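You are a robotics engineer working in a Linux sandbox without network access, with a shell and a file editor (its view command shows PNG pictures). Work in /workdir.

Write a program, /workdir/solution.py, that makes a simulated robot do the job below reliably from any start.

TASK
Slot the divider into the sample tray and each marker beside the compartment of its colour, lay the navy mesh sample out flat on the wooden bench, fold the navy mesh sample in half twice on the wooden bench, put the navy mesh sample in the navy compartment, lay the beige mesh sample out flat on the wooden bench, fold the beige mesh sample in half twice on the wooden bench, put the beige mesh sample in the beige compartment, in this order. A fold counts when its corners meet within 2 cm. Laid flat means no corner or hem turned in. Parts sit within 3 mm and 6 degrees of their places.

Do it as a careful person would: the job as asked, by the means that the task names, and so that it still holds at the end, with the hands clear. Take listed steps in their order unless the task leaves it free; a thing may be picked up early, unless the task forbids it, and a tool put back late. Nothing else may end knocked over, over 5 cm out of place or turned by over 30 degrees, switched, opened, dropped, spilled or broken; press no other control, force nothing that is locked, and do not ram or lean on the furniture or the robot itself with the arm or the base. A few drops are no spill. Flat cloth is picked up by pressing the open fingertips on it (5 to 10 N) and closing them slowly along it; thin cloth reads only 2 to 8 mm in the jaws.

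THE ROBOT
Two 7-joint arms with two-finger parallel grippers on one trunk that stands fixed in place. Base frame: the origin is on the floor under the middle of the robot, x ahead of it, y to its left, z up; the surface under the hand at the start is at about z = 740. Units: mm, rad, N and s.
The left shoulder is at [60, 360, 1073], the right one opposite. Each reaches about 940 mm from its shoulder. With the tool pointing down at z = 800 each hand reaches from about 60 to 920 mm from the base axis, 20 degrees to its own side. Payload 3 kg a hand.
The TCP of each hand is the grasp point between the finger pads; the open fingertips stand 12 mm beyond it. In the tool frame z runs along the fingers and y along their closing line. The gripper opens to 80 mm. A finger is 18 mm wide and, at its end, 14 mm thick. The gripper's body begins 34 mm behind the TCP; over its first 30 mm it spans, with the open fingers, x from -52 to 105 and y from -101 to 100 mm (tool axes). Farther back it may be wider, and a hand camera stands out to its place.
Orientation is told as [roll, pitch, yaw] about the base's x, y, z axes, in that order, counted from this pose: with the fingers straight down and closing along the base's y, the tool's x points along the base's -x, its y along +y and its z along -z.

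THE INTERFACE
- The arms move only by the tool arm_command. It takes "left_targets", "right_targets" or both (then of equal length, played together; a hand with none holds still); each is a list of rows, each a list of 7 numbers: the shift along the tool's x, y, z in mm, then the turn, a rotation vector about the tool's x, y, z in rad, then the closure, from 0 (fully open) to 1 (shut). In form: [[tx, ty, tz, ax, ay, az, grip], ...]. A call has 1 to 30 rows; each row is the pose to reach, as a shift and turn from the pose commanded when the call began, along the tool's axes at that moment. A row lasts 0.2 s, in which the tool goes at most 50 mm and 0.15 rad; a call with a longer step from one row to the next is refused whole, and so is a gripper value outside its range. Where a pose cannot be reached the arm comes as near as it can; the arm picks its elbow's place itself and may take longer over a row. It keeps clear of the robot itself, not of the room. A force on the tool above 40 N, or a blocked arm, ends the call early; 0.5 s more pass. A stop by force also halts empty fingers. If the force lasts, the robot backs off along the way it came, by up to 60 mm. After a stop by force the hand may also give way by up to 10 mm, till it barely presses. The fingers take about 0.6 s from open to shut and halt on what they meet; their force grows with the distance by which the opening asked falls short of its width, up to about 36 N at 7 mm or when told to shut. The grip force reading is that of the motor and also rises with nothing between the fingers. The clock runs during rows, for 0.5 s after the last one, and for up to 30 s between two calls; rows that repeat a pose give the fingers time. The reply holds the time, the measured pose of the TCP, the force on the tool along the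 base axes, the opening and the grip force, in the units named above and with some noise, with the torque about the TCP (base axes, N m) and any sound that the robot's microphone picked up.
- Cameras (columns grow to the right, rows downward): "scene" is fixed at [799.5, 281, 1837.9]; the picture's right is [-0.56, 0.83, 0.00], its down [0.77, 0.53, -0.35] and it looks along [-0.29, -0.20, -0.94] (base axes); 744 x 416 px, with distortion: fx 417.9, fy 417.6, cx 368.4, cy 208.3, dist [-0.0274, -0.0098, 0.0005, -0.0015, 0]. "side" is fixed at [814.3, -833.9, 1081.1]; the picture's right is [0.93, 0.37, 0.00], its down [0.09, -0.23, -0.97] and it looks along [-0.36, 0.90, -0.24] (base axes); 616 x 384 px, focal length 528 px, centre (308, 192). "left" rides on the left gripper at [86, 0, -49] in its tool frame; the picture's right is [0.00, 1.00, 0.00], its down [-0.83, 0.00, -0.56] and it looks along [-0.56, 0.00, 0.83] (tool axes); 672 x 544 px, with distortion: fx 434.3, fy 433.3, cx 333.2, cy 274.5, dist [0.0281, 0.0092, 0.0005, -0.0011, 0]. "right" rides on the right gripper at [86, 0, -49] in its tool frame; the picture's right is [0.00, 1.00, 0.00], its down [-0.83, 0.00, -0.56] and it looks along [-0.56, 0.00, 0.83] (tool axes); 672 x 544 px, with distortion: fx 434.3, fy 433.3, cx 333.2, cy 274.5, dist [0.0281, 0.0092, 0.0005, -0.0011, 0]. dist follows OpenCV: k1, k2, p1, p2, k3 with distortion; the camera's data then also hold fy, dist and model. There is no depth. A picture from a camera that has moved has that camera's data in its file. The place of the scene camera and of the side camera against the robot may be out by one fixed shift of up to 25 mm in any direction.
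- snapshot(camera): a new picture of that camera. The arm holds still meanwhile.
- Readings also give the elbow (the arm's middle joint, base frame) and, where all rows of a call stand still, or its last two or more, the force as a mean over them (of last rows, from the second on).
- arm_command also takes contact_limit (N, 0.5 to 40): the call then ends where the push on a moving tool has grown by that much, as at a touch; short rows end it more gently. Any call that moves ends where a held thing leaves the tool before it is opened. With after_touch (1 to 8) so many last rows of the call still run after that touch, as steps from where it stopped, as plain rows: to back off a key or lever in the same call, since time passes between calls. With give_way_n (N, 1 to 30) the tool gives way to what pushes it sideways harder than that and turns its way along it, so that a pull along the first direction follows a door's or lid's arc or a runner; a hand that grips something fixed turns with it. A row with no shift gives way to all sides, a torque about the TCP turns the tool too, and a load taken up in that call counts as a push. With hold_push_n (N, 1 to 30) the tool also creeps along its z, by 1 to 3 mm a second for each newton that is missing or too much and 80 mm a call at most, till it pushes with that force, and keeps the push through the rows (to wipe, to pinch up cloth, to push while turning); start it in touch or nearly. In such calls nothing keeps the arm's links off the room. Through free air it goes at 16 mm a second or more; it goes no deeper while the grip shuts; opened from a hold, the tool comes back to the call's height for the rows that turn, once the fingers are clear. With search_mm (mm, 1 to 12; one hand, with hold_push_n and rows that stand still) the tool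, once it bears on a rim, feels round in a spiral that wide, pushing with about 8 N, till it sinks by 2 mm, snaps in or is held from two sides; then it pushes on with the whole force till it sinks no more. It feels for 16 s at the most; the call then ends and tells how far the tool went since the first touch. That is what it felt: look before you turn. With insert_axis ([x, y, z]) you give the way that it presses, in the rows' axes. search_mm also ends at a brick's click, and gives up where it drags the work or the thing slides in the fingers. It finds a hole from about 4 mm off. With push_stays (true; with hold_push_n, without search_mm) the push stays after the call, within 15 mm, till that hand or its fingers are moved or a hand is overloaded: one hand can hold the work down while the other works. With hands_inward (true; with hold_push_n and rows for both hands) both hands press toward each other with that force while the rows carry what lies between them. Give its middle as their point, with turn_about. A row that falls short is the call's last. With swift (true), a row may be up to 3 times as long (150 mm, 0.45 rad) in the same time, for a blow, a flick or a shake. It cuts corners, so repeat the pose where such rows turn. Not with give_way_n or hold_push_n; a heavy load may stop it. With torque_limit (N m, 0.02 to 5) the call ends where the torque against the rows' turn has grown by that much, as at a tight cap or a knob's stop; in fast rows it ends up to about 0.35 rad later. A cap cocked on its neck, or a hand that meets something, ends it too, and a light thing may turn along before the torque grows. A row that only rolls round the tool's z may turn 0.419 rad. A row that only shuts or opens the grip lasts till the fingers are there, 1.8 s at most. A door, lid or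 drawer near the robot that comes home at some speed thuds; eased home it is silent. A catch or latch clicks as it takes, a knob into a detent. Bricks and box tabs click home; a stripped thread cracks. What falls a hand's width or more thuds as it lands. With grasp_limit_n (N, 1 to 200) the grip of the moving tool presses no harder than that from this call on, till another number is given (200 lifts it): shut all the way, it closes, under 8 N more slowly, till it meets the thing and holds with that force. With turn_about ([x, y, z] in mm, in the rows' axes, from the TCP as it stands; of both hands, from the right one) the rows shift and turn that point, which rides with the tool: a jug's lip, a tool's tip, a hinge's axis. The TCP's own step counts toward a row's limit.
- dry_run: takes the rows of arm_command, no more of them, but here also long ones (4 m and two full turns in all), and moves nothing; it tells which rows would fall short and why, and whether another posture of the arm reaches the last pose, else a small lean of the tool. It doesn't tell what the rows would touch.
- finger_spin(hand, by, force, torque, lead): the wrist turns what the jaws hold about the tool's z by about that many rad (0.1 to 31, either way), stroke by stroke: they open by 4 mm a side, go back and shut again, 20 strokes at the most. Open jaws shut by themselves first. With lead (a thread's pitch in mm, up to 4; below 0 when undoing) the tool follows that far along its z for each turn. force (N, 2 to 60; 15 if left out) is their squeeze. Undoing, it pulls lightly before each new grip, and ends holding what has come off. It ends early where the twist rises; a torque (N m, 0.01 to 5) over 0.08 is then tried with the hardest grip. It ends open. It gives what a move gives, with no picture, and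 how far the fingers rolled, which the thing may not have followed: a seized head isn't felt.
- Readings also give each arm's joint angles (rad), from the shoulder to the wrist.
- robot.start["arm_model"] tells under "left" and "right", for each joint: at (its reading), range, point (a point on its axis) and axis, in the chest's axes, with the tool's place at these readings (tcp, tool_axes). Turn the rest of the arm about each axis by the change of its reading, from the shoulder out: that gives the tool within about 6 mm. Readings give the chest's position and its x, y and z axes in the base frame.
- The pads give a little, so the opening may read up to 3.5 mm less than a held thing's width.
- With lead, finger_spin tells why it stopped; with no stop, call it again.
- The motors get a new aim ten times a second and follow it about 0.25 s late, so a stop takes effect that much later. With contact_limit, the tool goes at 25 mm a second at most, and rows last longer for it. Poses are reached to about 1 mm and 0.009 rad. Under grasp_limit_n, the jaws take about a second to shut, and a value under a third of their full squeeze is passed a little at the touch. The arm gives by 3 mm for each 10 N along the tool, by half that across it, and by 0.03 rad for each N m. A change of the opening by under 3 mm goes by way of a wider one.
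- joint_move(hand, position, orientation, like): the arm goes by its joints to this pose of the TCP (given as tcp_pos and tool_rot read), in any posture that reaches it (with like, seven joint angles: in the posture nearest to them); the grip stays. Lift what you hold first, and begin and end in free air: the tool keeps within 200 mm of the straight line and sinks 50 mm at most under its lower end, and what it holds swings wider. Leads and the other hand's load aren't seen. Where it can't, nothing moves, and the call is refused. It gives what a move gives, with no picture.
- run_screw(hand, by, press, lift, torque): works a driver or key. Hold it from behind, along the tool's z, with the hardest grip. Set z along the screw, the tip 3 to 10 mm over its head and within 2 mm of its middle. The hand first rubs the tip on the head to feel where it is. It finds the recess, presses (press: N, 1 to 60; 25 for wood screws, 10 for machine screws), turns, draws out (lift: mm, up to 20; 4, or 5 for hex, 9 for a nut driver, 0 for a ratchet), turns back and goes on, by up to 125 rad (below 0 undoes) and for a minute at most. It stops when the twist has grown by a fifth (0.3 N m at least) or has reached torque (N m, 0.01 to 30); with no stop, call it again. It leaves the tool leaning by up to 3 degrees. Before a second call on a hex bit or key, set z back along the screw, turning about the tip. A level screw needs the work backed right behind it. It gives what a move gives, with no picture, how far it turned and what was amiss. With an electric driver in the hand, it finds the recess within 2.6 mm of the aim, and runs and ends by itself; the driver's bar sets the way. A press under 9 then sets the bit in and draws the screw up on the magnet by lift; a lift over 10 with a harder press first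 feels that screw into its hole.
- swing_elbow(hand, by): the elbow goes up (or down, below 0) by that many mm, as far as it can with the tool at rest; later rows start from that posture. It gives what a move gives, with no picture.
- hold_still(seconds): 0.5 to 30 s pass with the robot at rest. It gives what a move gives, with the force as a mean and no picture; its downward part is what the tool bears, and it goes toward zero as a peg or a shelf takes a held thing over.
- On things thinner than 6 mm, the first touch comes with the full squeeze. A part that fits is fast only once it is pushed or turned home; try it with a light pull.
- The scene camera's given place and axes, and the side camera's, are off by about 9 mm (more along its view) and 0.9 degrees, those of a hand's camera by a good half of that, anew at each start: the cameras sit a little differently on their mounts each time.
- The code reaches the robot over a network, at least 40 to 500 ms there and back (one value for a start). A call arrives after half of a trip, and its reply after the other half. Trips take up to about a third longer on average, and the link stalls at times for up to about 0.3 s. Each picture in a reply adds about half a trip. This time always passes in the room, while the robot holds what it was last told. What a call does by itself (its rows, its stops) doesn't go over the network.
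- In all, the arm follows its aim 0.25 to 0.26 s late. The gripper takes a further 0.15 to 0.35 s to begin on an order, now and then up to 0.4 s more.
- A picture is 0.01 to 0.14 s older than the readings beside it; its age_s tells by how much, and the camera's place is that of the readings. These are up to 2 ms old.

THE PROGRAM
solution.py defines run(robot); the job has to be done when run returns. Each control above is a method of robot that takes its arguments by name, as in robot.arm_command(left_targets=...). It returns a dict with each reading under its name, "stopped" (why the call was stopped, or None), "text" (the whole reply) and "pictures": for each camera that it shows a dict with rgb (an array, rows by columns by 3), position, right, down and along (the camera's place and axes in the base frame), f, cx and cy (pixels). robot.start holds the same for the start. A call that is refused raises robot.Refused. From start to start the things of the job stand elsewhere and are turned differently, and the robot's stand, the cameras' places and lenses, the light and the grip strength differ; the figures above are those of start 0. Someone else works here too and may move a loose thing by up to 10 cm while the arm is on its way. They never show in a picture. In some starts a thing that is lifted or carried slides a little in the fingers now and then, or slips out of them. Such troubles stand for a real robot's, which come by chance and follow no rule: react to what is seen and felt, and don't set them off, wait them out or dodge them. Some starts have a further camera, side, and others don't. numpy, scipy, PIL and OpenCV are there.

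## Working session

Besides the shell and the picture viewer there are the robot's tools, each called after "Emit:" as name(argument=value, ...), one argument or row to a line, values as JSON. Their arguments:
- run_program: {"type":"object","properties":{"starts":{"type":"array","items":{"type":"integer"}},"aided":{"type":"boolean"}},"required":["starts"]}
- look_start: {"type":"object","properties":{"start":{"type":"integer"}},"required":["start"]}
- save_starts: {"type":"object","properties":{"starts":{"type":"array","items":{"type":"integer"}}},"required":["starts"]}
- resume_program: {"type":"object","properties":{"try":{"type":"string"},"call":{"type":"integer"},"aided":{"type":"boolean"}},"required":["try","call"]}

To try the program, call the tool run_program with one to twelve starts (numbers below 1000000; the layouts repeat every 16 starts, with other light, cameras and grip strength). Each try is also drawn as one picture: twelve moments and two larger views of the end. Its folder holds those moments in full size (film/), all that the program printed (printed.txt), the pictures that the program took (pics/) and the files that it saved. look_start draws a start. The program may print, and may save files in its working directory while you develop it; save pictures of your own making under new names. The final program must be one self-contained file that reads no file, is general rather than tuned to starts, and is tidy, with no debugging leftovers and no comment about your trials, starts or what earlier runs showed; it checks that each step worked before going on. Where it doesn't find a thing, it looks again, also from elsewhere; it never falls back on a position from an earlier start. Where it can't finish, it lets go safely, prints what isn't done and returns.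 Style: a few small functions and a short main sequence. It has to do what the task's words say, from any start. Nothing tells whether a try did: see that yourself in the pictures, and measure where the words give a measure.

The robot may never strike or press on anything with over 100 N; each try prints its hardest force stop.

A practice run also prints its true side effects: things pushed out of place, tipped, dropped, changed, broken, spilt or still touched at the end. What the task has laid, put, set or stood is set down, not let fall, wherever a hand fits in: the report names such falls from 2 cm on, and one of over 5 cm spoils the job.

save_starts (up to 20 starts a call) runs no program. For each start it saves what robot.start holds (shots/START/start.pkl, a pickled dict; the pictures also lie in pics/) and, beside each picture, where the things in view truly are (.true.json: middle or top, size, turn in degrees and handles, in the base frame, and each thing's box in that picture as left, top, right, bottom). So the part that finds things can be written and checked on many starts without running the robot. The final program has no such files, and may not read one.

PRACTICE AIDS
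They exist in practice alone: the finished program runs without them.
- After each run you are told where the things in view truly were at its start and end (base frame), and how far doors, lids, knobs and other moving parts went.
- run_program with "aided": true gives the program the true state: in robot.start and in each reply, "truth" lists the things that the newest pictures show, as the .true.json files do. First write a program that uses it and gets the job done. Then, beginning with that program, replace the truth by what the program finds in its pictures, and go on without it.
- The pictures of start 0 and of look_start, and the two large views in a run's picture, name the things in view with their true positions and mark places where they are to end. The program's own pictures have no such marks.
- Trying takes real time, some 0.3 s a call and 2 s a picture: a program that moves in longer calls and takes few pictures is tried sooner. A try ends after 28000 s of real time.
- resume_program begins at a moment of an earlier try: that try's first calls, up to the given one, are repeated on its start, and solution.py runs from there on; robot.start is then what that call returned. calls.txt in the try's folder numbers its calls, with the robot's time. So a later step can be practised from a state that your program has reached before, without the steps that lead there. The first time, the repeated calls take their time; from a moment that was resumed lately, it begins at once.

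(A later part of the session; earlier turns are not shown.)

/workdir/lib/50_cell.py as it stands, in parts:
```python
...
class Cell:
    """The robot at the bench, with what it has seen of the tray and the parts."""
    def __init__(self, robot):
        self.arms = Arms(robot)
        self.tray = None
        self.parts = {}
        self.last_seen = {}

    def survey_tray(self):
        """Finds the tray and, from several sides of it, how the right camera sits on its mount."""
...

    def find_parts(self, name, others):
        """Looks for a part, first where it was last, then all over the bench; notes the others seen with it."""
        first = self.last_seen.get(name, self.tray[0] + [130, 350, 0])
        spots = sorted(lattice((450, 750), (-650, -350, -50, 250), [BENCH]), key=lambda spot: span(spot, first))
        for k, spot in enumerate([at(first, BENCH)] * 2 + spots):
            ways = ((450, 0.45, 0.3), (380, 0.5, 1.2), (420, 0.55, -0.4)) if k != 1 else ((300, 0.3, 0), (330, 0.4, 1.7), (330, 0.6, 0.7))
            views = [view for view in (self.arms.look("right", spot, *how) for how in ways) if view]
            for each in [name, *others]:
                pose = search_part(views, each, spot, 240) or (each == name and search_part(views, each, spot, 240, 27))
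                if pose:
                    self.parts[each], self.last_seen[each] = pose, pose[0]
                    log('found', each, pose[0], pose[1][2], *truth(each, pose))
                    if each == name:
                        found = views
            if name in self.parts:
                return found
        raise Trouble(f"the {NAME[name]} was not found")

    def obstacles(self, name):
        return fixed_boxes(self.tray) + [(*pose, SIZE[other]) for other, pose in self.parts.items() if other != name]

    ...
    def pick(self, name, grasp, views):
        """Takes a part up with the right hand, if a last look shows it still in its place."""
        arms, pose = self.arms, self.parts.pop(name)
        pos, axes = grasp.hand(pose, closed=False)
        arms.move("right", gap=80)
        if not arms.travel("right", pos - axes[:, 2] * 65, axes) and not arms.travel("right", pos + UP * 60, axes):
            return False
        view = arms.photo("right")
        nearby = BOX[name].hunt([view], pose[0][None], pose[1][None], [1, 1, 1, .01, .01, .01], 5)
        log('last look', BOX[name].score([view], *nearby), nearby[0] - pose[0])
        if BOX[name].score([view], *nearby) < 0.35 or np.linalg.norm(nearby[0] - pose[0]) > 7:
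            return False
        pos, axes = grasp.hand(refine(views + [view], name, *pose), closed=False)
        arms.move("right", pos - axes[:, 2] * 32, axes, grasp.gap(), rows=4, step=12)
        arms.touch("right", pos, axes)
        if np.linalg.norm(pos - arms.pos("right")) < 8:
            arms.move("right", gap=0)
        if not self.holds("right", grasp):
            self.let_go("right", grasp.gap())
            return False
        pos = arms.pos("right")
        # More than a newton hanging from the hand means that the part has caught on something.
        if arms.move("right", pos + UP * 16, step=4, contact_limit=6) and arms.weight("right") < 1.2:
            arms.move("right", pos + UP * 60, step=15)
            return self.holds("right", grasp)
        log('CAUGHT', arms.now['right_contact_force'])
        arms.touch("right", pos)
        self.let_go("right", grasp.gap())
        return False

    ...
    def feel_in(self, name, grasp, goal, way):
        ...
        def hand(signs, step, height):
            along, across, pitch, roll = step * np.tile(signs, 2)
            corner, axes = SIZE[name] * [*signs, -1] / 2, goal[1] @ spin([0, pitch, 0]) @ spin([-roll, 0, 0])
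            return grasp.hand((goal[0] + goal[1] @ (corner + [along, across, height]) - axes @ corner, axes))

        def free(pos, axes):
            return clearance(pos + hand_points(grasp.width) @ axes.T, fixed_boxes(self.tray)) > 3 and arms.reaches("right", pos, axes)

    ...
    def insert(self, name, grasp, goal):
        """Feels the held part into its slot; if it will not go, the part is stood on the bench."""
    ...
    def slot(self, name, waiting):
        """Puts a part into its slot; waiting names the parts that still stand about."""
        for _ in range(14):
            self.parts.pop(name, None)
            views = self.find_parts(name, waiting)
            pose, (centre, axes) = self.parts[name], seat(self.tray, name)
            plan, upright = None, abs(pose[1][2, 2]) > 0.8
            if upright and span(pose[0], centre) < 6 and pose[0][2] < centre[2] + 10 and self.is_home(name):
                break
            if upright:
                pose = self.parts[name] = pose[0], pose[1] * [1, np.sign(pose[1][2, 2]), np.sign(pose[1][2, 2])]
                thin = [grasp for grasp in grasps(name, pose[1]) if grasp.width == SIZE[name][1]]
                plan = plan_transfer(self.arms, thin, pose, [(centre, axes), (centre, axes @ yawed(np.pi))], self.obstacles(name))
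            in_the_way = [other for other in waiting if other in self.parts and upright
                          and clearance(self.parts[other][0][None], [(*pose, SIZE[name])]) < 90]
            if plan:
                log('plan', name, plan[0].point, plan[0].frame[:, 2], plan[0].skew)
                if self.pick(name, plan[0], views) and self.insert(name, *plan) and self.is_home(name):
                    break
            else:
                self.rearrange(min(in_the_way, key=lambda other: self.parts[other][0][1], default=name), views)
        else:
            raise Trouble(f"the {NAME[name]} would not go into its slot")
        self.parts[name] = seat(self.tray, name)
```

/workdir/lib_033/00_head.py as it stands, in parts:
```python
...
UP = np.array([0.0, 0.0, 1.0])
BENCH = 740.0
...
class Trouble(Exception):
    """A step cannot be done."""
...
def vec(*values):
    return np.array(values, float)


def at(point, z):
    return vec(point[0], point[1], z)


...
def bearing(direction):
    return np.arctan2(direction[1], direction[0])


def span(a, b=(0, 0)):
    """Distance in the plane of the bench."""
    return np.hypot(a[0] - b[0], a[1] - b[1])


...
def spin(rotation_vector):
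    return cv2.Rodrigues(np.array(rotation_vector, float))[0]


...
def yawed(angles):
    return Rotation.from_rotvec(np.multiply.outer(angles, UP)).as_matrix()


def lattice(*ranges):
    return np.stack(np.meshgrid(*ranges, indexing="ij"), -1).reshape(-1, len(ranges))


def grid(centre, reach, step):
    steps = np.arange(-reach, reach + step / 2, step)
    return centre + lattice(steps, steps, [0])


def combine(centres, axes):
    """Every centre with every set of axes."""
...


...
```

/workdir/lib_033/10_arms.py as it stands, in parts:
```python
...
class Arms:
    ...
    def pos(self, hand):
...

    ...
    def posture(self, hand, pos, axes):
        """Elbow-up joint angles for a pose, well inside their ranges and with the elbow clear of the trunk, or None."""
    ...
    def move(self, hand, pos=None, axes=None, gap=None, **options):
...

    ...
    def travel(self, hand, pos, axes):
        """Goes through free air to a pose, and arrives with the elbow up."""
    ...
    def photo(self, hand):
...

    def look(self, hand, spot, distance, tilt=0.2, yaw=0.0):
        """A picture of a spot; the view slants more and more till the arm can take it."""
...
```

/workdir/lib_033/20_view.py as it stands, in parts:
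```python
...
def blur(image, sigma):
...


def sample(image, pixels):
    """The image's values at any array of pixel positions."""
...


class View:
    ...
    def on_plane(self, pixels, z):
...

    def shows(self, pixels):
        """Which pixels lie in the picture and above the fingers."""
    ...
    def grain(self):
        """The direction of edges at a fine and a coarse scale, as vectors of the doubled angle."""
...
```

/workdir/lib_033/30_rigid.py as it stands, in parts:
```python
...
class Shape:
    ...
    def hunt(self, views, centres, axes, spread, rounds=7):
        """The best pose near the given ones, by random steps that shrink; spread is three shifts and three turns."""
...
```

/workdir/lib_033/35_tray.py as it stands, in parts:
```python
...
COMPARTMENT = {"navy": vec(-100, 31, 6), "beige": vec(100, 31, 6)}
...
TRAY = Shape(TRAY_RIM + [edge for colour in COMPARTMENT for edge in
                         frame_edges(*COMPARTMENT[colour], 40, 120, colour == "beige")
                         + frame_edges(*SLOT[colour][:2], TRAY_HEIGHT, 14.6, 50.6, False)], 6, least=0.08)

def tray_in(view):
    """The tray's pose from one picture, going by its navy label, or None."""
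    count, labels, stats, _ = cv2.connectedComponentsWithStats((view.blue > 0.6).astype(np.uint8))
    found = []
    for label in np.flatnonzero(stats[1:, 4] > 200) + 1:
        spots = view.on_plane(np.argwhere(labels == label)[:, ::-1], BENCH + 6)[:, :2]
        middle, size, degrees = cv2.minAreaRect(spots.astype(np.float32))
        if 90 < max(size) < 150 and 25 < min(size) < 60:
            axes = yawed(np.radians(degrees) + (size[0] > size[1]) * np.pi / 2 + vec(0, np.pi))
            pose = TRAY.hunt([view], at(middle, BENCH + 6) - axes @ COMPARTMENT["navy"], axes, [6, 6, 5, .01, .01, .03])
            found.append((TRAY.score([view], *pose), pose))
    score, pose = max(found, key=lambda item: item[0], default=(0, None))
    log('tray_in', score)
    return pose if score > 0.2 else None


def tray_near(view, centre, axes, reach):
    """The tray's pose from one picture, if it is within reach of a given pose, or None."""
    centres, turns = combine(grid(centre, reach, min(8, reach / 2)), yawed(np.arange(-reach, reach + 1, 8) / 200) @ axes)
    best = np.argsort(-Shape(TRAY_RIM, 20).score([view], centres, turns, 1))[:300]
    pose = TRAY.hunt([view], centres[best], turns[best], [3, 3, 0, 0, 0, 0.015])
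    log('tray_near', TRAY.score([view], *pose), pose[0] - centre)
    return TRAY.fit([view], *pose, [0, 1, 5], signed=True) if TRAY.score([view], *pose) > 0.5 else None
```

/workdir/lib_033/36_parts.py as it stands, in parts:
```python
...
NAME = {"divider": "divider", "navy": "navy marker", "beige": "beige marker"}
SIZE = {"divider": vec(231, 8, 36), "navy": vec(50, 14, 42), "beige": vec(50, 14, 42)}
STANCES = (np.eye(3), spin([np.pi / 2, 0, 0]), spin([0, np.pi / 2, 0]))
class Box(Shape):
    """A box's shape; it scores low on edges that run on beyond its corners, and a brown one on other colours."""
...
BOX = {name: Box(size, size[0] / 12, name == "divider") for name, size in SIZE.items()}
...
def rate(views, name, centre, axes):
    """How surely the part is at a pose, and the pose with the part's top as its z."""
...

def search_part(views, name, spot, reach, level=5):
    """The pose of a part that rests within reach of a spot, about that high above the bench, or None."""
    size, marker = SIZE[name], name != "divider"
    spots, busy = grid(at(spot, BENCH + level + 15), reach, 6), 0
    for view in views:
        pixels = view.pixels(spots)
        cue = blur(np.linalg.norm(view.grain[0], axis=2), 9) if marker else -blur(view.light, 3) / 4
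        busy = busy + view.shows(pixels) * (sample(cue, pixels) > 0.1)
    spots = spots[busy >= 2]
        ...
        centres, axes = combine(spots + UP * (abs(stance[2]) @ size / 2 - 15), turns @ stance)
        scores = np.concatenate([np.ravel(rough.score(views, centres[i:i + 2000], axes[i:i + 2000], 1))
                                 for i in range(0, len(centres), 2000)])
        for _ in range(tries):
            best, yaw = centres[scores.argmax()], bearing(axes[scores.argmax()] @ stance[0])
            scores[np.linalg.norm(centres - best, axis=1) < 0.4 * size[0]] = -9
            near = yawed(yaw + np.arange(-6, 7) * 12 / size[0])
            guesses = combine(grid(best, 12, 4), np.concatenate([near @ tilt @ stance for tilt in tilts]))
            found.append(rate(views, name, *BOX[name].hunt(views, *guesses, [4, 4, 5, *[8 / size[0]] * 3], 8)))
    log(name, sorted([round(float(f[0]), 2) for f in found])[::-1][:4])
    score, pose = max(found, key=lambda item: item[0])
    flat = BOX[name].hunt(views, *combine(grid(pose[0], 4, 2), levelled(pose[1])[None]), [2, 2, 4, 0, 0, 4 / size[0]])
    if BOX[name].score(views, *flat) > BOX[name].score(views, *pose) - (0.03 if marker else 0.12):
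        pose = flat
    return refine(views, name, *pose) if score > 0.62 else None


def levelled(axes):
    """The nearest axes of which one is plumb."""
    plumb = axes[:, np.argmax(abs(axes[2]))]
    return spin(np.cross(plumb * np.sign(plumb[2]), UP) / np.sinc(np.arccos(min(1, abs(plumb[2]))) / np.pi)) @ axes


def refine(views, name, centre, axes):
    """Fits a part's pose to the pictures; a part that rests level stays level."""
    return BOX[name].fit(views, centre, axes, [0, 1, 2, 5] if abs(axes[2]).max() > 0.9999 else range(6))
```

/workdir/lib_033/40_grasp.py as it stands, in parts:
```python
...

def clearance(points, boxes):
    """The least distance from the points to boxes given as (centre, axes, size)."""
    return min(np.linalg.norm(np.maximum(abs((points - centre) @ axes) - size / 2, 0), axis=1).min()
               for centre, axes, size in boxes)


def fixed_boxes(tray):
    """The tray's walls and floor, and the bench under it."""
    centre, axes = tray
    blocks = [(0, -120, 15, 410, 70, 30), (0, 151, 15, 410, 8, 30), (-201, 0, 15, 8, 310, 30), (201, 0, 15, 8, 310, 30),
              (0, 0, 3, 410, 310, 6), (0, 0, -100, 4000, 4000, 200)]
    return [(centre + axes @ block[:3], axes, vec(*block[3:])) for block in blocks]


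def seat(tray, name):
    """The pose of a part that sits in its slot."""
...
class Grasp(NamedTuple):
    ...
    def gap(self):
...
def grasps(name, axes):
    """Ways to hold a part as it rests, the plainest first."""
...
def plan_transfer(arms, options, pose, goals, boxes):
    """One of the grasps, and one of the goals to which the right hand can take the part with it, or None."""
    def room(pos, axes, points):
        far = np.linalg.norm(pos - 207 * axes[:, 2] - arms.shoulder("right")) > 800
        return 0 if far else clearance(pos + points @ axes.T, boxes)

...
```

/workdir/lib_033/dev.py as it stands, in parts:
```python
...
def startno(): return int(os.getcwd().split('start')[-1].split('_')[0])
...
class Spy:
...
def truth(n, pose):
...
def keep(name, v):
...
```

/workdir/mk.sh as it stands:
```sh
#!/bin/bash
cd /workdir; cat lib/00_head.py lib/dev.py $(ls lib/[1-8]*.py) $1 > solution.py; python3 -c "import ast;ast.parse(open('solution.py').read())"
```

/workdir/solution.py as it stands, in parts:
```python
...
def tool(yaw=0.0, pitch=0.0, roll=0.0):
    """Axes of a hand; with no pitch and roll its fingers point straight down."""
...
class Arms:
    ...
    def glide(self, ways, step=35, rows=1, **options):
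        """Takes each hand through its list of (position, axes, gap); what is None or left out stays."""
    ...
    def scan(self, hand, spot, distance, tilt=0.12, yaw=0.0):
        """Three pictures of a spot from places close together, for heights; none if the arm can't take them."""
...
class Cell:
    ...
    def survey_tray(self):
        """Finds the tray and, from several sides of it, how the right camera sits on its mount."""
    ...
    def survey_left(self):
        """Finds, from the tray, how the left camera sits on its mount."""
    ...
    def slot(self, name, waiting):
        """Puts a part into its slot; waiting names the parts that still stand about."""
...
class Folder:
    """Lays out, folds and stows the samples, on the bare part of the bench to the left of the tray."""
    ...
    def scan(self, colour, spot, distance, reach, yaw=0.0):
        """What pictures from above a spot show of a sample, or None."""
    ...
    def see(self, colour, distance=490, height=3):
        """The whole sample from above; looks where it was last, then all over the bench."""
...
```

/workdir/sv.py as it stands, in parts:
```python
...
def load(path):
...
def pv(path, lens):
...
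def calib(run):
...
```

View /workdir/v/a.png

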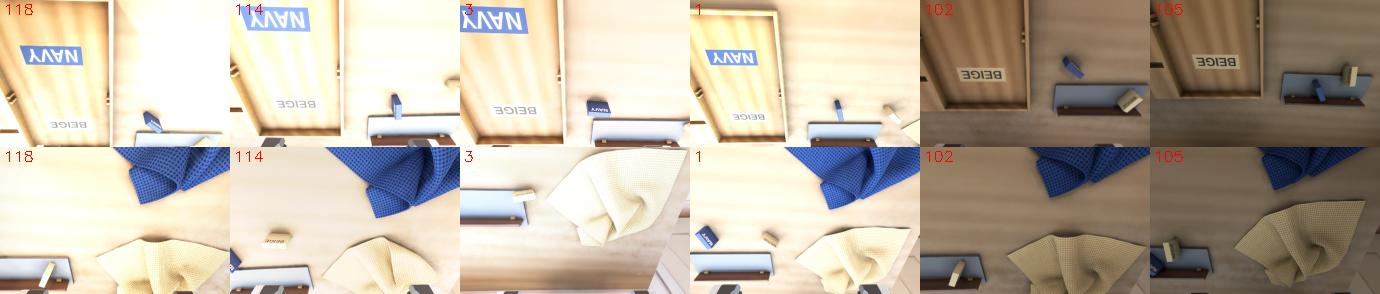

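```bash
cd /workdir; python3 - <<'E'
p='lib/35_tray.py'; s=open(p).read()
a=s.index('def tray_in'); b=s.index('def tray_near')
s=s[:a]+'''def tray_in(view):
    """The tray's pose from one picture, going by its navy label, or None."""
    for least in (0.6, 0.45, 0.33, 0.24):
        _, labels, stats, _ = cv2.connectedComponentsWithStats((view.blue > least).astype(np.uint8))
        for label in np.flatnonzero(stats[1:, 4] > 200) + 1:
            spots = view.on_plane(np.argwhere(labels == label)[:, ::-1], BENCH + 6)[:, :2]
            middle, size, degrees = cv2.minAreaRect(spots.astype(np.float32))
            if 90 < max(size) < 150 and 25 < min(size) < 60:
                axes = yawed(np.radians(degrees) + (size[0] > size[1]) * np.pi / 2 + vec(0, np.pi))
                pose = TRAY.hunt([view], at(middle, BENCH + 6) - axes @ COMPARTMENT["navy"], axes, [6, 6, 5, .01, .01, .03])
                log('tray_in', least, TRAY.score([view], *pose))
                if TRAY.score([view], *pose) > 0.35:
                    return pose
    return None


'''+s[b:]
open(p,'w').write(s)

p='lib/36_parts.py'; s=open(p).read()
a=s.index('def search_part'); b=s.index('def levelled')
s=s[:a]+'''def search_part(views, name, spot, level, doubt, least):
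    """The pose of a part that rests near a spot, about that high above the bench, or None.

    Its score, less the doubt that belongs to its place, has to reach the given least.
    """
    size, marker = SIZE[name], name != "divider"
    spots, busy = grid(at(spot, BENCH + level + 15), 240, 6), 0
    for view in views:
        pixels = view.pixels(spots)
        cue = blur(np.linalg.norm(view.grain[0], axis=2), 9) if marker else -blur(view.light, 3) / 4
        busy = busy + view.shows(pixels) * (sample(cue, pixels) > 0.1)
    spots = spots[busy >= 2]
    if len(spots) < 2:
        return None
    rough, turns, found = Box(size, size[0] / 4), yawed(np.arange(0, np.pi, 12 / size[0])), []
    tilts = [spin([x, y * np.sqrt(50 / size[0]), 0]) for x, y in ((0, 0), (0.3, 0), (-0.3, 0), (0, 0.28), (0, -0.28))]
    for stance, tries in zip(STANCES, (8, 3, 3) if marker else (3, 3)):
        centres, axes = combine(spots + UP * (abs(stance[2]) @ size / 2 - 15), turns @ stance)
        scores = np.concatenate([np.ravel(rough.score(views, centres[i:i + 2000], axes[i:i + 2000], 1))
                                 for i in range(0, len(centres), 2000)]) - doubt(centres)
        for _ in range(tries):
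            best, yaw = centres[scores.argmax()], bearing(axes[scores.argmax()] @ stance[0])
            scores[np.linalg.norm(centres - best, axis=1) < 0.4 * size[0]] = -9
            near = yawed(yaw + np.arange(-6, 7) * 12 / size[0])
            guesses = combine(grid(best, 12, 4), np.concatenate([near @ tilt @ stance for tilt in tilts]))
            score, pose = rate(views, name, *BOX[name].hunt(views, *guesses, [4, 4, 5, *[8 / size[0]] * 3], 8))
            sunk = pose[0][2] - abs(pose[1][2]) @ size / 2 < BENCH - 5.5
            found.append((score - doubt(pose[0][None])[0] - sunk, pose))
    log(name, level, sorted([round(float(f[0]), 2) for f in found])[::-1][:3])
    score, pose = max(found, key=lambda item: item[0])
    flat = BOX[name].hunt(views, *combine(grid(pose[0], 4, 2), levelled(pose[1])[None]), [2, 2, 4, 0, 0, 4 / size[0]])
    if BOX[name].score(views, *flat) > BOX[name].score(views, *pose) - (0.03 if marker else 0.12):
        pose = flat
    return refine(views, name, *pose) if score > least else None


'''+s[b:]
open(p,'w').write(s)

p='lib/40_grasp.py'; s=open(p).read()
a=s.index('def clearance'); b=s.index('def fixed_boxes')
s=s[:a]+'''def clearance(points, boxes):
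    """The distance from each point to the nearest of the boxes, given as (centre, axes, size)."""
    return np.min([np.linalg.norm(np.maximum(abs((points - centre) @ axes) - size / 2, 0), axis=-1)
                   for centre, axes, size in boxes], axis=0)


'''+s[b:]
s=s.replace("clearance(pos + points @ axes.T, boxes)","clearance(pos + points @ axes.T, boxes).min()")
open(p,'w').write(s)

p='lib/50_cell.py'; s=open(p).read()
s=s.replace("fixed_boxes(self.tray)) > 3","fixed_boxes(self.tray)).min() > 3").replace("self.parts[other][0][None], [(","self.parts[other][0], [(")
a=s.index('    def find_parts'); b=s.index('    def obstacles')
s=s[:a]+'''    def doubt(self, places):
        """What speaks against a part being at each place: the tray's wood is there, or a grasp there came to nothing."""
        inside = clearance(places, fixed_boxes(self.tray)) == 0
        return inside + sum(0.1 * (np.linalg.norm(places - place, axis=1) < 15) for place in self.misses)

    def find_parts(self, name, others):
        """Looks for a part, first where it was last, then all over the bench; notes the others seen with it."""
        first = at(self.last_seen.get(name, self.tray[0] + [130, 350, 0]), BENCH)
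        spots = sorted(self.tray[0] + lattice((-120, 180), (-250, 50, 350, 650), [0]), key=lambda spot: span(spot, first))
        for k, spot in enumerate(([first] * 2 + spots) * 2):
            if k == 10:
                self.misses = []
            ways = ((450, 0.45, 0.3), (380, 0.5, 1.2), (420, 0.55, -0.4)) if k != 1 else ((300, 0.3, 0), (330, 0.4, 1.7), (330, 0.6, 0.7))
            views = [view for view in (self.arms.look("right", spot, *how) for how in ways) if view]
            for level in (5, 27, 16):
                pose = search_part(views, name, spot, level, self.doubt, 0.72 if k < 10 else 0.58)
                if pose:
                    found = {other: search_part(views, other, spot, 5, self.doubt, 0.72) for other in others}
                    for each, pose in {**found, name: pose}.items():
                        if pose:
                            self.parts[each], self.last_seen[each] = pose, pose[0]
                            log('found', each, pose[0], pose[1][2], *truth(each, pose))
                    return views
        raise Trouble(f"the {NAME[name]} was not found")

'''+s[b:]
s=s.replace("        self.last_seen = {}\n","        self.last_seen = {}\n        self.misses = []\n")
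s=s.replace('''        view = arms.photo("right")
        nearby =''','''        view = arms.photo("right")
        self.misses.append(pose[0])
        nearby =''').replace('''            arms.move("right", pos + UP * 60, step=15)
''','''            self.misses = []
            arms.move("right", pos + UP * 60, step=15)
''')
open(p,'w').write(s)
E
cat > t4.py <<'E'
exec(open('kv.py').read()); import time
for s in (43,):
    for p in sorted(glob.glob(f'runs/034_start{s}/pics/*_right.png'))[1:]:
        log=lambda *a:print(' ',*[np.round(x,2) if not isinstance(x,str) else x for x in a]); r=tray_in(pv(p,np.zeros(6))); print(s,p[-13:],r and r[0].round())
log=lambda *a:None
V,tray=calib('runs/034_start46'); c=Cell.__new__(Cell); c.tray=tray; c.misses=[]
log=lambda *a:print(' ',*a)
for name in ('divider','beige'):
  for lv in (5,27,16):
    t=time.time(); r=search_part(V[8:11],name,vec(686,-250,740),lv,c.doubt,0.5); print(r and (r[0].round(),r[1][2].round(2)),round(time.time()-t,1))
E
python3 t4.py; grep -h "^beige \[" runs/03[34]*/log.txt | awk '{print $2}' | tr -d '[,' | sort -n | tr '\n' ' '; echo;  grep -h "^divider \[" runs/03[34]*/log.txt | awk '{print $2}' | tr -d '[,' | sort -n | tr '\n' ' '
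```

```text
  tray_in 0.45 0.79
43 005_right.png [ 603. -406.  736.]
43 009_right.png None
  tray_in 0.45 0.79
43 013_right.png [ 603. -408.  740.]
  tray_in 0.45 0.82
43 016_right.png [ 603. -406.  737.]
  divider 5 [0.8, 0.64, -0.14]
(array([ 747., -147.,  775.]), array([-0.17, -0.05,  0.98])) 1.1
  divider 27 [0.76, 0.68, 0.5]
(array([ 803., -367.,  751.]), array([-0.,  0.,  1.])) 0.9
  divider 16 [0.8, 0.7, 0.7]
(array([ 803., -367.,  751.]), array([-0., -0.,  1.])) 0.9
  beige 5 [0.7, 0.45, 0.35]
(array([672., -34., 760.]), array([0., 0., 1.])) 2.3
  beige 27 [0.56, 0.5, 0.44]
(array([ 558., -472.,  786.]), array([ 0.04, -0.52,  0.85])) 2.2
  beige 16 [0.61, 0.53, 0.44]
(array([672., -34., 760.]), array([ 0., -0.,  1.])) 2.2
0.39 0.4 0.41 0.43 0.44 0.44 0.44 0.45 0.47 0.47 0.49 0.5 0.52 0.52 0.52 0.54 0.54 0.55 0.62 0.62 0.65 0.66 0.66 0.67 0.67 0.68 0.69 0.7 0.71 0.71 0.71 0.71 0.72 0.72 0.73 0.73 0.73 0.74 0.75 0.75 0.76 0.76 0.76 0.76 0.77 0.78 0.8 0.8 0.8 0.81 0.81 0.81 0.81 0.82 0.82 0.83 0.84 0.84 0.84 0.84 0.86 0.88 0.88 0.88 0.89 0.89 0.9 0.9 0.91 0.91 0.92 0.93 0.93 0.94 0.97 0.97 0.97 0.98 0.98 0.98 0.99 0.99 0.99 0.99 1.01 1.01 1.05 1.05 
0.67 0.79 0.8 0.8 0.81 0.81 0.81 0.84 0.87 0.87 0.88 0.9 0.9 0.9 0.92 0.92 0.92 0.95 0.95 0.95 0.96 0.96 0.96 0.96 0.97 0.97 0.97 0.98 0.98 0.98 1.0 1.0 
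```

```bash
cd /workdir; python3 - <<'E'
p='lib/36_parts.py'; s=open(p).read()
a=s.index("            score, pose = rate(views"); b=s.index('def levelled')
s=s[:a]+'''            found.append(rate(views, name, *BOX[name].hunt(views, *guesses, [4, 4, 5, *[8 / size[0]] * 3], 8)))
    found = [(score, settled(views, name, *pose)) for score, pose in found if score > least]
    found = [(score - doubt(centre), (centre, axes)) for score, (centre, axes) in found
             if centre[2] - abs(axes[2]) @ size / 2 > BENCH - 6]
    log(name, level, sorted([round(float(f[0]), 2) for f in found])[::-1][:3])
    return max([(least, None), *found], key=lambda item: item[0])[1]


def settled(views, name, centre, axes):
    """A part's pose made exact; it counts as level unless a tilt fits the pictures clearly better."""
    box = BOX[name]
    flat = box.hunt(views, *combine(grid(centre, 4, 2), levelled(axes)[None]), [2, 2, 4, 0, 0, 4 / SIZE[name][0]])
    level = box.score(views, *flat) > box.score(views, centre, axes) - (0.12 if name == "divider" else 0.03)
    return refine(views, name, *(flat if level else (centre, axes)))


'''+s[b:]
open(p,'w').write(s)
p='lib/50_cell.py'; s=open(p).read()
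s=s.replace("inside = clearance(places, fixed_boxes(self.tray)) == 0","inside = clearance(places, fixed_boxes(self.tray)[:4]) < 1.5").replace("places - place, axis=1)","places - place, axis=-1)")
s=s.replace("0.72 if k < 10 else 0.58","0.66 + 0.06 * (level > 5) - 0.1 * (k >= 10)").replace("self.doubt, 0.72) for","self.doubt, 0.68) for")
open(p,'w').write(s)
E
python3 t4.py | tail -12
cat > fake.py <<'E'
# offline smoke test: perfect kinematics, canned pictures
import pickle, numpy as np
class Fake:
    class Refused(Exception): pass
    def __init__(s, G, n=3, width=8):
        s.G=G; s.start=pickle.load(open(f'/workdir/shots/{n}/start.pkl','rb')); s.now=dict(s.start); s.arms=G['Arms'](s); s.width=width; s.calls=0; s.bad=[]
    def put(s,h,p,A):
        s.now[h+'_tcp_pos']=list(p); s.now[h+'_tool_rot']=list(s.G['Rotation'].from_matrix(A*[-1,1,-1]).as_euler('xyz'))
        j=s.arms.posture(h,p,A)
        if j is None: s.bad.append((s.calls,h,np.round(p).tolist(),np.round(A[:,2],2).tolist()))
        else: s.now[h+'_joint angles']=list(j)
    def out(s): s.calls+=1; s.now.update(stopped=None,text='',time=s.calls); s.arms.now=s.now; return dict(s.now)
    def arm_command(s,**k):
        s.arms.now=s.now
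        for h in ('left','right'):
            rows=k.get(h+'_targets')
            if rows:
                R=np.array(rows,float); assert 1<=len(R)<=30 and np.isfinite(R).all(); import json; json.dumps(k)
                d=np.diff(np.r_[np.zeros((1,7)),R],axis=0); assert np.linalg.norm(d[:,:3],axis=1).max()<=50, d; 
                Q=[np.eye(3)]+[s.G['spin'](r[3:6]) for r in R]; assert max(np.linalg.norm(s.G['turn_of'](a.T@b)) for a,b in zip(Q,Q[1:]))<=0.15
                p,A=s.arms.pos(h),s.arms.axes(h); s.put(h,p+A@R[-1,:3],A@Q[-1]); s.now[h+'_grip_width']=max(80*(1-R[-1,6]),s.width)
        return s.out()
    def joint_move(s,hand,position,orientation,like): s.put(hand,np.array(position),s.G['tool'](*orientation[::-1])); return s.out()
    def hold_still(s,seconds): return s.out()
    def snapshot(s,camera):
        o=s.out(); p=dict(s.start['pictures'][camera]); A=s.arms.axes(camera)
        p.update(position=s.arms.pos(camera)+A@[86,0,-49],right=A[:,1],down=A@[-.83,0,-.56],along=A@[-.56,0,.83]); o['pictures']={camera:p}; return o
E
cat > t5.py <<'E'
exec(open('kv.py').read()); from fake import Fake
log=lambda *a:print(' ',*[np.round(x,1) if isinstance(x,(np.ndarray,float)) else x for x in a])
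for tx,ty in ((553,-550),(653,-350),(553,-400)):
 for name in SIZE:
  r=Fake(globals(),3,SIZE[name][1]-.4); c=Cell(r); c.tray=(vec(tx,ty,740),np.eye(3)); c.check_tray=lambda:None
  pose=(vec(tx+150,ty+350,765),yawed(1.5)); g=seat(c.tray,name)
  plan=plan_transfer(c.arms,[x for x in grasps(name,pose[1]) if x.width==SIZE[name][1]],pose,[g,(g[0],g[1]@yawed(np.pi))],fixed_boxes(c.tray))
  c.arms.travel('right',plan[0].hand(pose)[0]+UP*60,plan[0].hand(pose)[1]); c.arms.gap['right']=0; r.now['right_grip_width']=r.width; tray_near=lambda *a:c.tray
  print(name,c.insert(name,*plan),r.bad)
E
python3 t5.py
```

```text
  divider 5 [0.8, 0.55, -0.31]
(array([ 747., -147.,  775.]), array([-0.17, -0.05,  0.98])) 1.5
  divider 27 [0.68, -0.48]
(array([ 786., -369.,  769.]), array([-0.05, -0.85,  0.53])) 1.1
  divider 16 [0.7, 0.57, 0.52]
(array([ 649., -477.,  764.]), array([ 0.05, -0.39,  0.92])) 1.4
  beige 5 [0.7]
(array([672., -34., 760.]), array([0., 0., 1.])) 2.2
  beige 27 [0.56, 0.5]
(array([ 558., -472.,  786.]), array([ 0.04, -0.52,  0.85])) 2.4
  beige 16 [0.61, 0.53]
(array([672., -34., 760.]), array([ 0., -0.,  1.])) 2.4
  felt divider [1. 1.] -14.0 [-2.5  3.  10. ] [0.1, 0.2, 0.6]
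  left to go divider {} [-2.5  3.  10. ]
  felt divider [ 1. -1.] -14.0 [ 2.5  3.  10. ] [0.1, 0.2, 0.6]
  left to go divider {} [ 2.5  3.  10. ]
  left to go divider {'search_mm': 3} [ 2.5  3.  10. ]
  felt divider [1. 1.] -14.0 [-2.5  3.  10. ] [0.1, 0.2, 0.6]
  left to go divider {} [-2.5  3.  10. ]
  left to go divider {'search_mm': 3} [-2.5  3.  10. ]
  left to go divider {'search_mm': 3} [-2.5  3.  10. ]
  free [-60. 100.   0.] 150.0
divider False []
  felt navy [1 1] -14.0 [-2.5  3.5  0. ] [0.1, 0.2, 0.6]
navy True []
  felt beige [1 1] -14.0 [-2.5  3.5  0. ] [0.1, 0.2, 0.6]
beige True []
  felt divider [-1.  1.] -14.0 [-2.5 -3.  10. ] [0.1, 0.2, 0.6]
  left to go divider {} [-2.5 -3.  10. ]
  felt divider [-1. -1.] -14.0 [ 2.5 -3.  10. ] [0.1, 0.2, 0.6]
  left to go divider {} [ 2.5 -3.  10. ]
  left to go divider {'search_mm': 3} [ 2.5 -3.  10. ]
  felt divider [-1.  1.] -14.0 [-2.5 -3.  10. ] [0.1, 0.2, 0.6]
  left to go divider {} [-2.5 -3.  10. ]
  left to go divider {'search_mm': 3} [-2.5 -3.  10. ]
  left to go divider {'search_mm': 3} [-2.5 -3.  10. ]
  free [-60. 100.   0.] 150.0
divider False []
  felt navy [1 1] -14.0 [-2.5  3.5  0. ] [0.1, 0.2, 0.6]
navy True []
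  felt beige [1 1] -14.0 [-2.5  3.5  0. ] [0.1, 0.2, 0.6]
beige True []
  felt divider [1. 1.] -14.0 [-2.5  3.  10. ] [0.1, 0.2, 0.6]
  left to go divider {} [-2.5  3.  10. ]
  felt divider [ 1. -1.] -14.0 [ 2.5  3.  10. ] [0.1, 0.2, 0.6]
  left to go divider {} [ 2.5  3.  10. ]
  left to go divider {'search_mm': 3} [ 2.5  3.  10. ]
  felt divider [1. 1.] -14.0 [-2.5  3.  10. ] [0.1, 0.2, 0.6]
  left to go divider {} [-2.5  3.  10. ]
  left to go divider {'search_mm': 3} [-2.5  3.  10. ]
  left to go divider {'search_mm': 3} [-2.5  3.  10. ]
  free [-60. 100.   0.] 150.0
divider False []
  felt navy [1 1] -14.0 [-2.5  3.5  0. ] [0.1, 0.2, 0.6]
navy True []
  felt beige [1 1] -14.0 [-2.5  3.5  0. ] [0.1, 0.2, 0.6]
beige True []
```

```bash
cd /workdir; cat >> lib/dev.py <<'E'
def guarded(fn):
    def run(robot):
        import traceback
        try: fn(Spy(robot))
        except Trouble as e: log('TROUBLE', e)
        except Exception: log('CRASH', traceback.format_exc()); print('CRASH')
    return run
E
cat > exp/r1.py <<'E'
@guarded
def run(robot):
    global LIMIT; LIMIT = 1150
    c = Cell(robot); n = startno(); rnd = np.random.default_rng(n); drops = {'divider'} if n >= 200 else set()
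    bring = c.bring
    def dropping(hand, name, grasp, goal, height):
        if name in drops:
            drops.remove(name); a = c.arms; p0 = a.pos(hand); p1 = at(grasp.hand(goal)[0], p0[2]); u = rnd.uniform(0.15, 0.8)
            a.glide({hand: [(p0 + (p1 - p0) * u,), (p0 + (p1 - p0) * (u + .2), tool(bearing(a.axes(hand)[:,1]) - np.pi/2, 0, rnd.choice([-.3,.3])), 40)]}, step=30); a.move(hand, gap=0)
            c.last_seen[name] = a.pos(hand); log('DROPPED', u); return False
        return bring(hand, name, grasp, goal, height)
    c.bring = dropping
    c.survey_tray(); c.survey_left(); c.slot('divider',['navy','beige'])
    if n < 200:
        c.slot('navy',['beige']); c.slot('beige',[])
    log('rigid done', time.time()-robot.t0)
    if n in (118, 114, 43, 105):
        f = Folder(c); f.see('navy'); f.see('beige')
        for k, v in enumerate(c.arms.scan('right', f.last_seen['beige'] - [60, 100, 0], 490)): keep(f'rb_{k}', v)
E
./mk.sh exp/r1.py; python3 -c "
import runpy; runpy.run_path('solution.py')"
```

```text
(no output)
```

Emit:
run_program(
  starts=[118,114,43,105,9,12,3,46,208,210,213,221],
)

```text
start 118: the program crashed; ended at 502 s after 277 calls; force stops 0; side effects: marker beige is still touched; picture: runs/036_start118/film.png
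truly, at the start (base frame, mm): tray divider middle [763.0, -200.0, 767.0], turned -90.0 degrees; navy marker middle [624.0, -290.0, 761.0], turned 51.0 degrees; beige marker middle [718.0, -128.0, 770.0], turned 152.0 degrees; navy mesh sample middle [406.0, 157.0, 756.0]; wooden bench top [673.0, -410.0, 740.0], turned -90.0 degrees; navy compartment top [453.0, -519.0, 746.0], turned -90.0 degrees; beige mesh sample middle [755.0, 159.0, 756.0]; beige compartment top [653.0, -519.0, 746.0], turned -90.0 degrees; sample tray middle [553.0, -550.0, 755.0], turned -90.0 degrees; divider rest middle [733.0, -200.0, 749.0], turned -90.0 degrees
truly, at the end (base frame, mm): tray divider middle [551.0, -519.0, 764.0], turned -90.0 degrees; navy marker middle [450.0, -669.0, 777.0], turned 90.0 degrees; beige marker middle [650.0, -670.0, 781.0], turned 90.0 degrees; navy mesh sample middle [406.0, 157.0, 756.0]; wooden bench top [673.0, -410.0, 740.0], turned -90.0 degrees; navy compartment top [451.0, -519.0, 746.0], turned -90.0 degrees; beige mesh sample middle [755.0, 159.0, 756.0]; beige compartment top [651.0, -519.0, 746.0], turned -90.0 degrees; sample tray middle [551.0, -550.0, 755.0], turned -90.0 degrees
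dev time limit

start 114: the program crashed; ended at 517 s after 257 calls; force stops 0; side effects: marker beige is still touched; picture: runs/036_start114/film.png
truly, at the start (base frame, mm): tray divider middle [770.0, 3.0, 767.0], turned -87.0 degrees; navy marker middle [647.0, -63.0, 761.0], turned 11.0 degrees; beige marker middle [587.0, 71.0, 761.0], turned -93.0 degrees; navy mesh sample middle [406.0, 356.0, 756.0]; wooden bench top [673.0, -210.0, 740.0], turned -90.0 degrees; navy compartment top [453.0, -319.0, 746.0], turned -90.0 degrees; beige mesh sample middle [731.0, 338.0, 757.0]; beige compartment top [653.0, -319.0, 746.0], turned -90.0 degrees; sample tray middle [553.0, -350.0, 755.0], turned -90.0 degrees; divider rest middle [740.0, 1.0, 749.0], turned -87.0 degrees
truly, at the end (base frame, mm): tray divider middle [551.0, -322.0, 764.0], turned -90.0 degrees; navy marker middle [451.0, -471.0, 777.0], turned 91.0 degrees; beige marker middle [650.0, -473.0, 801.0], turned -90.0 degrees; navy mesh sample middle [406.0, 356.0, 756.0]; wooden bench top [673.0, -210.0, 740.0], turned -90.0 degrees; navy compartment top [451.0, -321.0, 746.0], turned -90.0 degrees; beige mesh sample middle [731.0, 338.0, 757.0]; beige compartment top [651.0, -321.0, 746.0], turned -90.0 degrees; sample tray middle [551.0, -352.0, 755.0], turned -90.0 degrees
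dev time limit

start 43: the program ran to its end; ended at 294 s after 166 calls; force stops 0; side effects: none; picture: runs/036_start43/film.png
truly, at the start (base frame, mm): tray divider middle [813.0, -50.0, 767.0], turned -90.0 degrees; navy marker middle [714.0, -122.0, 766.0], turned 176.0 degrees; beige marker middle [673.0, -19.0, 761.0], turned -153.0 degrees; navy mesh sample middle [456.0, 306.0, 756.0]; wooden bench top [723.0, -260.0, 740.0], turned -90.0 degrees; navy compartment top [503.0, -369.0, 746.0], turned -90.0 degrees; beige mesh sample middle [777.0, 329.0, 756.0]; beige compartment top [703.0, -369.0, 746.0], turned -90.0 degrees; sample tray middle [603.0, -400.0, 755.0], turned -90.0 degrees; divider rest middle [783.0, -50.0, 749.0], turned -90.0 degrees
truly, at the end (base frame, mm): tray divider middle [595.0, -370.0, 764.0], turned -90.0 degrees; navy marker middle [496.0, -521.0, 777.0], turned 91.0 degrees; beige marker middle [695.0, -520.0, 777.0], turned -90.0 degrees; navy mesh sample middle [456.0, 306.0, 756.0]; wooden bench top [723.0, -260.0, 740.0], turned -90.0 degrees; navy compartment top [495.0, -370.0, 746.0], turned -90.0 degrees; beige mesh sample middle [777.0, 329.0, 756.0]; beige compartment top [695.0, -369.0, 746.0], turned -90.0 degrees

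start 105: the program ran to its end; ended at 300 s after 164 calls; force stops 0; side effects: none; picture: runs/036_start105/film.png
truly, at the start (base frame, mm): tray divider middle [820.0, -66.0, 767.0], turned -92.0 degrees; navy marker middle [777.0, -88.0, 770.0], turned -153.0 degrees; beige marker middle [731.0, -18.0, 768.0], turned -178.0 degrees; navy mesh sample middle [456.0, 307.0, 756.0]; wooden bench top [723.0, -260.0, 740.0], turned -90.0 degrees; navy compartment top [503.0, -369.0, 746.0], turned -90.0 degrees; beige mesh sample middle [757.0, 314.0, 756.0]; beige compartment top [703.0, -369.0, 746.0], turned -90.0 degrees; sample tray middle [603.0, -400.0, 755.0], turned -90.0 degrees; divider rest middle [790.0, -65.0, 749.0], turned -92.0 degrees
truly, at the end (base frame, mm): tray divider middle [598.0, -366.0, 764.0], turned -90.0 degrees; navy marker middle [497.0, -516.0, 777.0], turned -90.0 degrees; beige marker middle [697.0, -517.0, 777.0], turned -90.0 degrees; navy mesh sample middle [456.0, 307.0, 756.0]; wooden bench top [723.0, -260.0, 740.0], turned -90.0 degrees; navy compartment top [498.0, -366.0, 746.0], turned -90.0 degrees; beige mesh sample middle [757.0, 314.0, 756.0]; beige compartment top [698.0, -366.0, 746.0], turned -90.0 degrees

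start 9: the program ran to its end; ended at 307 s after 164 calls; force stops 0; side effects: none; picture: runs/036_start9/film.png
truly, at the start (base frame, mm): tray divider middle [820.0, -66.0, 767.0], turned -92.0 degrees; navy marker middle [777.0, -88.0, 770.0], turned -153.0 degrees; beige marker middle [731.0, -18.0, 768.0], turned -178.0 degrees; navy mesh sample middle [456.0, 307.0, 756.0]; wooden bench top [723.0, -260.0, 740.0], turned -90.0 degrees; navy compartment top [503.0, -369.0, 746.0], turned -90.0 degrees; beige mesh sample middle [757.0, 314.0, 756.0]; beige compartment top [703.0, -369.0, 746.0], turned -90.0 degrees; sample tray middle [603.0, -400.0, 755.0], turned -90.0 degrees; divider rest middle [790.0, -65.0, 749.0], turned -92.0 degrees
truly, at the end (base frame, mm): tray divider middle [601.0, -369.0, 764.0], turned -90.0 degrees; navy marker middle [500.0, -519.0, 777.0], turned -90.0 degrees; beige marker middle [700.0, -520.0, 777.0], turned -90.0 degrees; navy mesh sample middle [456.0, 307.0, 756.0]; wooden bench top [723.0, -260.0, 740.0], turned -90.0 degrees; navy compartment top [501.0, -368.0, 746.0], turned -90.0 degrees; beige mesh sample middle [757.0, 314.0, 756.0]; beige compartment top [701.0, -369.0, 746.0], turned -90.0 degrees; sample tray middle [601.0, -399.0, 755.0], turned -90.0 degrees

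start 12: the program ran to its end; ended at 278 s after 149 calls; force stops 0; side effects: none; picture: runs/036_start12/film.png
truly, at the start (base frame, mm): tray divider middle [865.0, -23.0, 767.0], turned -94.0 degrees; navy marker middle [814.0, -89.0, 770.0], turned 162.0 degrees; beige marker middle [769.0, 72.0, 765.0], turned 142.0 degrees; navy mesh sample middle [506.0, 357.0, 756.0]; wooden bench top [773.0, -210.0, 740.0], turned -90.0 degrees; navy compartment top [553.0, -319.0, 746.0], turned -90.0 degrees; beige mesh sample middle [851.0, 387.0, 756.0]; beige compartment top [753.0, -319.0, 746.0], turned -90.0 degrees; sample tray middle [653.0, -350.0, 755.0], turned -90.0 degrees; divider rest middle [835.0, -21.0, 749.0], turned -94.0 degrees
truly, at the end (base frame, mm): tray divider middle [653.0, -319.0, 764.0], turned -91.0 degrees; navy marker middle [551.0, -468.0, 777.0], turned 89.0 degrees; beige marker middle [751.0, -471.0, 777.0], turned -91.0 degrees; navy mesh sample middle [506.0, 357.0, 756.0]; wooden bench top [773.0, -210.0, 740.0], turned -90.0 degrees; navy compartment top [553.0, -317.0, 746.0], turned -91.0 degrees; beige mesh sample middle [851.0, 387.0, 756.0]; beige compartment top [753.0, -320.0, 746.0], turned -91.0 degrees; sample tray middle [652.0, -349.0, 755.0], turned -91.0 degrees

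start 3: the program ran to its end; ended at 261 s after 158 calls; force stops 0; side effects: none; picture: runs/036_start3/film.png
truly, at the start (base frame, mm): tray divider middle [763.0, -150.0, 767.0], turned -90.0 degrees; navy marker middle [633.0, -270.0, 761.0], turned 85.0 degrees; beige marker middle [690.0, -14.0, 767.0], turned -85.0 degrees; navy mesh sample middle [406.0, 206.0, 756.0]; wooden bench top [673.0, -360.0, 740.0], turned -90.0 degrees; navy compartment top [453.0, -469.0, 746.0], turned -90.0 degrees; beige mesh sample middle [732.0, 214.0, 756.0]; beige compartment top [653.0, -469.0, 746.0], turned -90.0 degrees; sample tray middle [553.0, -500.0, 755.0], turned -90.0 degrees; divider rest middle [733.0, -150.0, 749.0], turned -90.0 degrees
truly, at the end (base frame, mm): tray divider middle [550.0, -465.0, 764.0], turned -90.0 degrees; navy marker middle [450.0, -616.0, 777.0], turned 90.0 degrees; beige marker middle [650.0, -616.0, 777.0], turned 90.0 degrees; navy mesh sample middle [406.0, 206.0, 756.0]; wooden bench top [673.0, -360.0, 740.0], turned -90.0 degrees; navy compartment top [450.0, -465.0, 746.0], turned -90.0 degrees; beige mesh sample middle [732.0, 214.0, 756.0]; beige compartment top [650.0, -465.0, 746.0], turned -90.0 degrees; sample tray middle [550.0, -496.0, 755.0], turned -90.0 degrees

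start 46: the program ran to its end; ended at 292 s after 151 calls; force stops 0; side effects: none; picture: runs/036_start46/film.png
truly, at the start (base frame, mm): tray divider middle [813.0, -50.0, 767.0], turned -90.0 degrees; navy marker middle [682.0, -184.0, 761.0], turned 118.0 degrees; beige marker middle [674.0, -34.0, 761.0], turned -106.0 degrees; navy mesh sample middle [456.0, 306.0, 756.0]; wooden bench top [723.0, -260.0, 740.0], turned -90.0 degrees; navy compartment top [503.0, -369.0, 746.0], turned -90.0 degrees; beige mesh sample middle [767.0, 289.0, 756.0]; beige compartment top [703.0, -369.0, 746.0], turned -90.0 degrees; sample tray middle [603.0, -400.0, 755.0], turned -90.0 degrees; divider rest middle [783.0, -50.0, 749.0], turned -90.0 degrees
truly, at the end (base frame, mm): tray divider middle [596.0, -367.0, 764.0], turned -90.0 degrees; navy marker middle [497.0, -517.0, 777.0], turned 91.0 degrees; beige marker middle [696.0, -517.0, 777.0], turned -90.0 degrees; navy mesh sample middle [456.0, 306.0, 756.0]; wooden bench top [723.0, -260.0, 740.0], turned -90.0 degrees; navy compartment top [496.0, -367.0, 746.0], turned -90.0 degrees; beige mesh sample middle [767.0, 289.0, 756.0]; beige compartment top [696.0, -366.0, 746.0], turned -90.0 degrees; sample tray middle [596.0, -397.0, 755.0], turned -90.0 degrees

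start 208: the program crashed; ended at 475 s after 245 calls; force stops 0; side effects: none; picture: runs/036_start208/film.png
truly, at the start (base frame, mm): tray divider middle [813.0, 50.0, 767.0], turned -90.0 degrees; navy marker middle [784.0, -104.0, 752.0], turned -119.0 degrees; beige marker middle [712.0, 119.0, 766.0], turned -161.0 degrees; navy mesh sample middle [456.0, 407.0, 756.0]; wooden bench top [723.0, -160.0, 740.0], turned -90.0 degrees; navy compartment top [503.0, -269.0, 746.0], turned -90.0 degrees; beige mesh sample middle [768.0, 385.0, 757.0]; beige compartment top [703.0, -269.0, 746.0], turned -90.0 degrees; sample tray middle [603.0, -300.0, 755.0], turned -90.0 degrees; divider rest middle [783.0, 50.0, 749.0], turned -90.0 degrees
truly, at the end (base frame, mm): tray divider middle [602.0, -263.0, 764.0], turned -90.0 degrees; navy marker middle [784.0, -104.0, 752.0], turned -119.0 degrees; beige marker middle [714.0, 120.0, 765.0], turned -160.0 degrees; navy mesh sample middle [456.0, 407.0, 756.0]; wooden bench top [723.0, -160.0, 740.0], turned -90.0 degrees; navy compartment top [502.0, -263.0, 746.0], turned -90.0 degrees; beige mesh sample middle [768.0, 385.0, 757.0]; beige compartment top [702.0, -263.0, 746.0], turned -90.0 degrees; sample tray middle [602.0, -294.0, 755.0], turned -90.0 degrees
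dev time limit

start 210: the program ran to its end; ended at 227 s after 121 calls; force stops 0; side effects: none; picture: runs/036_start210/film.png
truly, at the start (base frame, mm): tray divider middle [770.0, 3.0, 767.0], turned -87.0 degrees; navy marker middle [647.0, -62.0, 761.0], turned 11.0 degrees; beige marker middle [587.0, 71.0, 761.0], turned -93.0 degrees; navy mesh sample middle [406.0, 357.0, 756.0]; wooden bench top [673.0, -210.0, 740.0], turned -90.0 degrees; navy compartment top [453.0, -319.0, 746.0], turned -90.0 degrees; beige mesh sample middle [731.0, 338.0, 757.0]; beige compartment top [653.0, -319.0, 746.0], turned -90.0 degrees; sample tray middle [553.0, -350.0, 755.0], turned -90.0 degrees; divider rest middle [740.0, 1.0, 749.0], turned -87.0 degrees
truly, at the end (base frame, mm): tray divider middle [550.0, -319.0, 764.0], turned -90.0 degrees; navy marker middle [647.0, -62.0, 761.0], turned 11.0 degrees; beige marker middle [587.0, 71.0, 761.0], turned -93.0 degrees; navy mesh sample middle [406.0, 357.0, 756.0]; wooden bench top [673.0, -210.0, 740.0], turned -90.0 degrees; navy compartment top [450.0, -320.0, 746.0], turned -90.0 degrees; beige mesh sample middle [731.0, 338.0, 757.0]; beige compartment top [650.0, -319.0, 746.0], turned -90.0 degrees; sample tray middle [550.0, -350.0, 755.0], turned -90.0 degrees

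start 213: the program crashed; ended at 542 s after 286 calls; force stops 0; side effects: none; picture: runs/036_start213/film.png
truly, at the start (base frame, mm): tray divider middle [758.0, -1.0, 767.0], turned -94.0 degrees; navy marker middle [673.0, -82.0, 770.0], turned -8.0 degrees; beige marker middle [709.0, 122.0, 770.0], turned -82.0 degrees; navy mesh sample middle [406.0, 356.0, 756.0]; wooden bench top [673.0, -210.0, 740.0], turned -90.0 degrees; navy compartment top [453.0, -319.0, 746.0], turned -90.0 degrees; beige mesh sample middle [724.0, 351.0, 756.0]; beige compartment top [653.0, -319.0, 746.0], turned -90.0 degrees; sample tray middle [553.0, -350.0, 755.0], turned -90.0 degrees; divider rest middle [728.0, 1.0, 749.0], turned -94.0 degrees
truly, at the end (base frame, mm): tray divider middle [607.0, -217.0, 772.0], turned -90.0 degrees; navy marker middle [667.0, -81.0, 768.0], turned -7.0 degrees; beige marker middle [709.0, 122.0, 770.0], turned -82.0 degrees; navy mesh sample middle [406.0, 356.0, 756.0]; wooden bench top [673.0, -210.0, 740.0], turned -90.0 degrees; navy compartment top [454.0, -324.0, 746.0], turned -90.0 degrees; beige mesh sample middle [724.0, 351.0, 756.0]; beige compartment top [654.0, -324.0, 746.0], turned -90.0 degrees; sample tray middle [554.0, -355.0, 755.0], turned -90.0 degrees
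dev time limit

start 221: the program ran to its end; ended at 388 s after 203 calls; force stops 0; side effects: none; picture: runs/036_start221/film.png
truly, at the start (base frame, mm): tray divider middle [820.0, -67.0, 767.0], turned -91.0 degrees; navy marker middle [730.0, -165.0, 768.0], turned 20.0 degrees; beige marker middle [656.0, 20.0, 761.0], turned 140.0 degrees; navy mesh sample middle [456.0, 307.0, 756.0]; wooden bench top [723.0, -260.0, 740.0], turned -90.0 degrees; navy compartment top [503.0, -369.0, 746.0], turned -90.0 degrees; beige mesh sample middle [774.0, 330.0, 756.0]; beige compartment top [703.0, -369.0, 746.0], turned -90.0 degrees; sample tray middle [603.0, -400.0, 755.0], turned -90.0 degrees; divider rest middle [790.0, -66.0, 749.0], turned -91.0 degrees
truly, at the end (base frame, mm): tray divider middle [692.0, -215.0, 768.0], turned -71.0 degrees; navy marker middle [731.0, -165.0, 768.0], turned 20.0 degrees; beige marker middle [656.0, 20.0, 761.0], turned 140.0 degrees; navy mesh sample middle [456.0, 307.0, 756.0]; wooden bench top [723.0, -260.0, 740.0], turned -90.0 degrees; navy compartment top [505.0, -370.0, 746.0], turned -90.0 degrees; beige mesh sample middle [774.0, 330.0, 756.0]; beige compartment top [705.0, -370.0, 746.0], turned -90.0 degrees
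```

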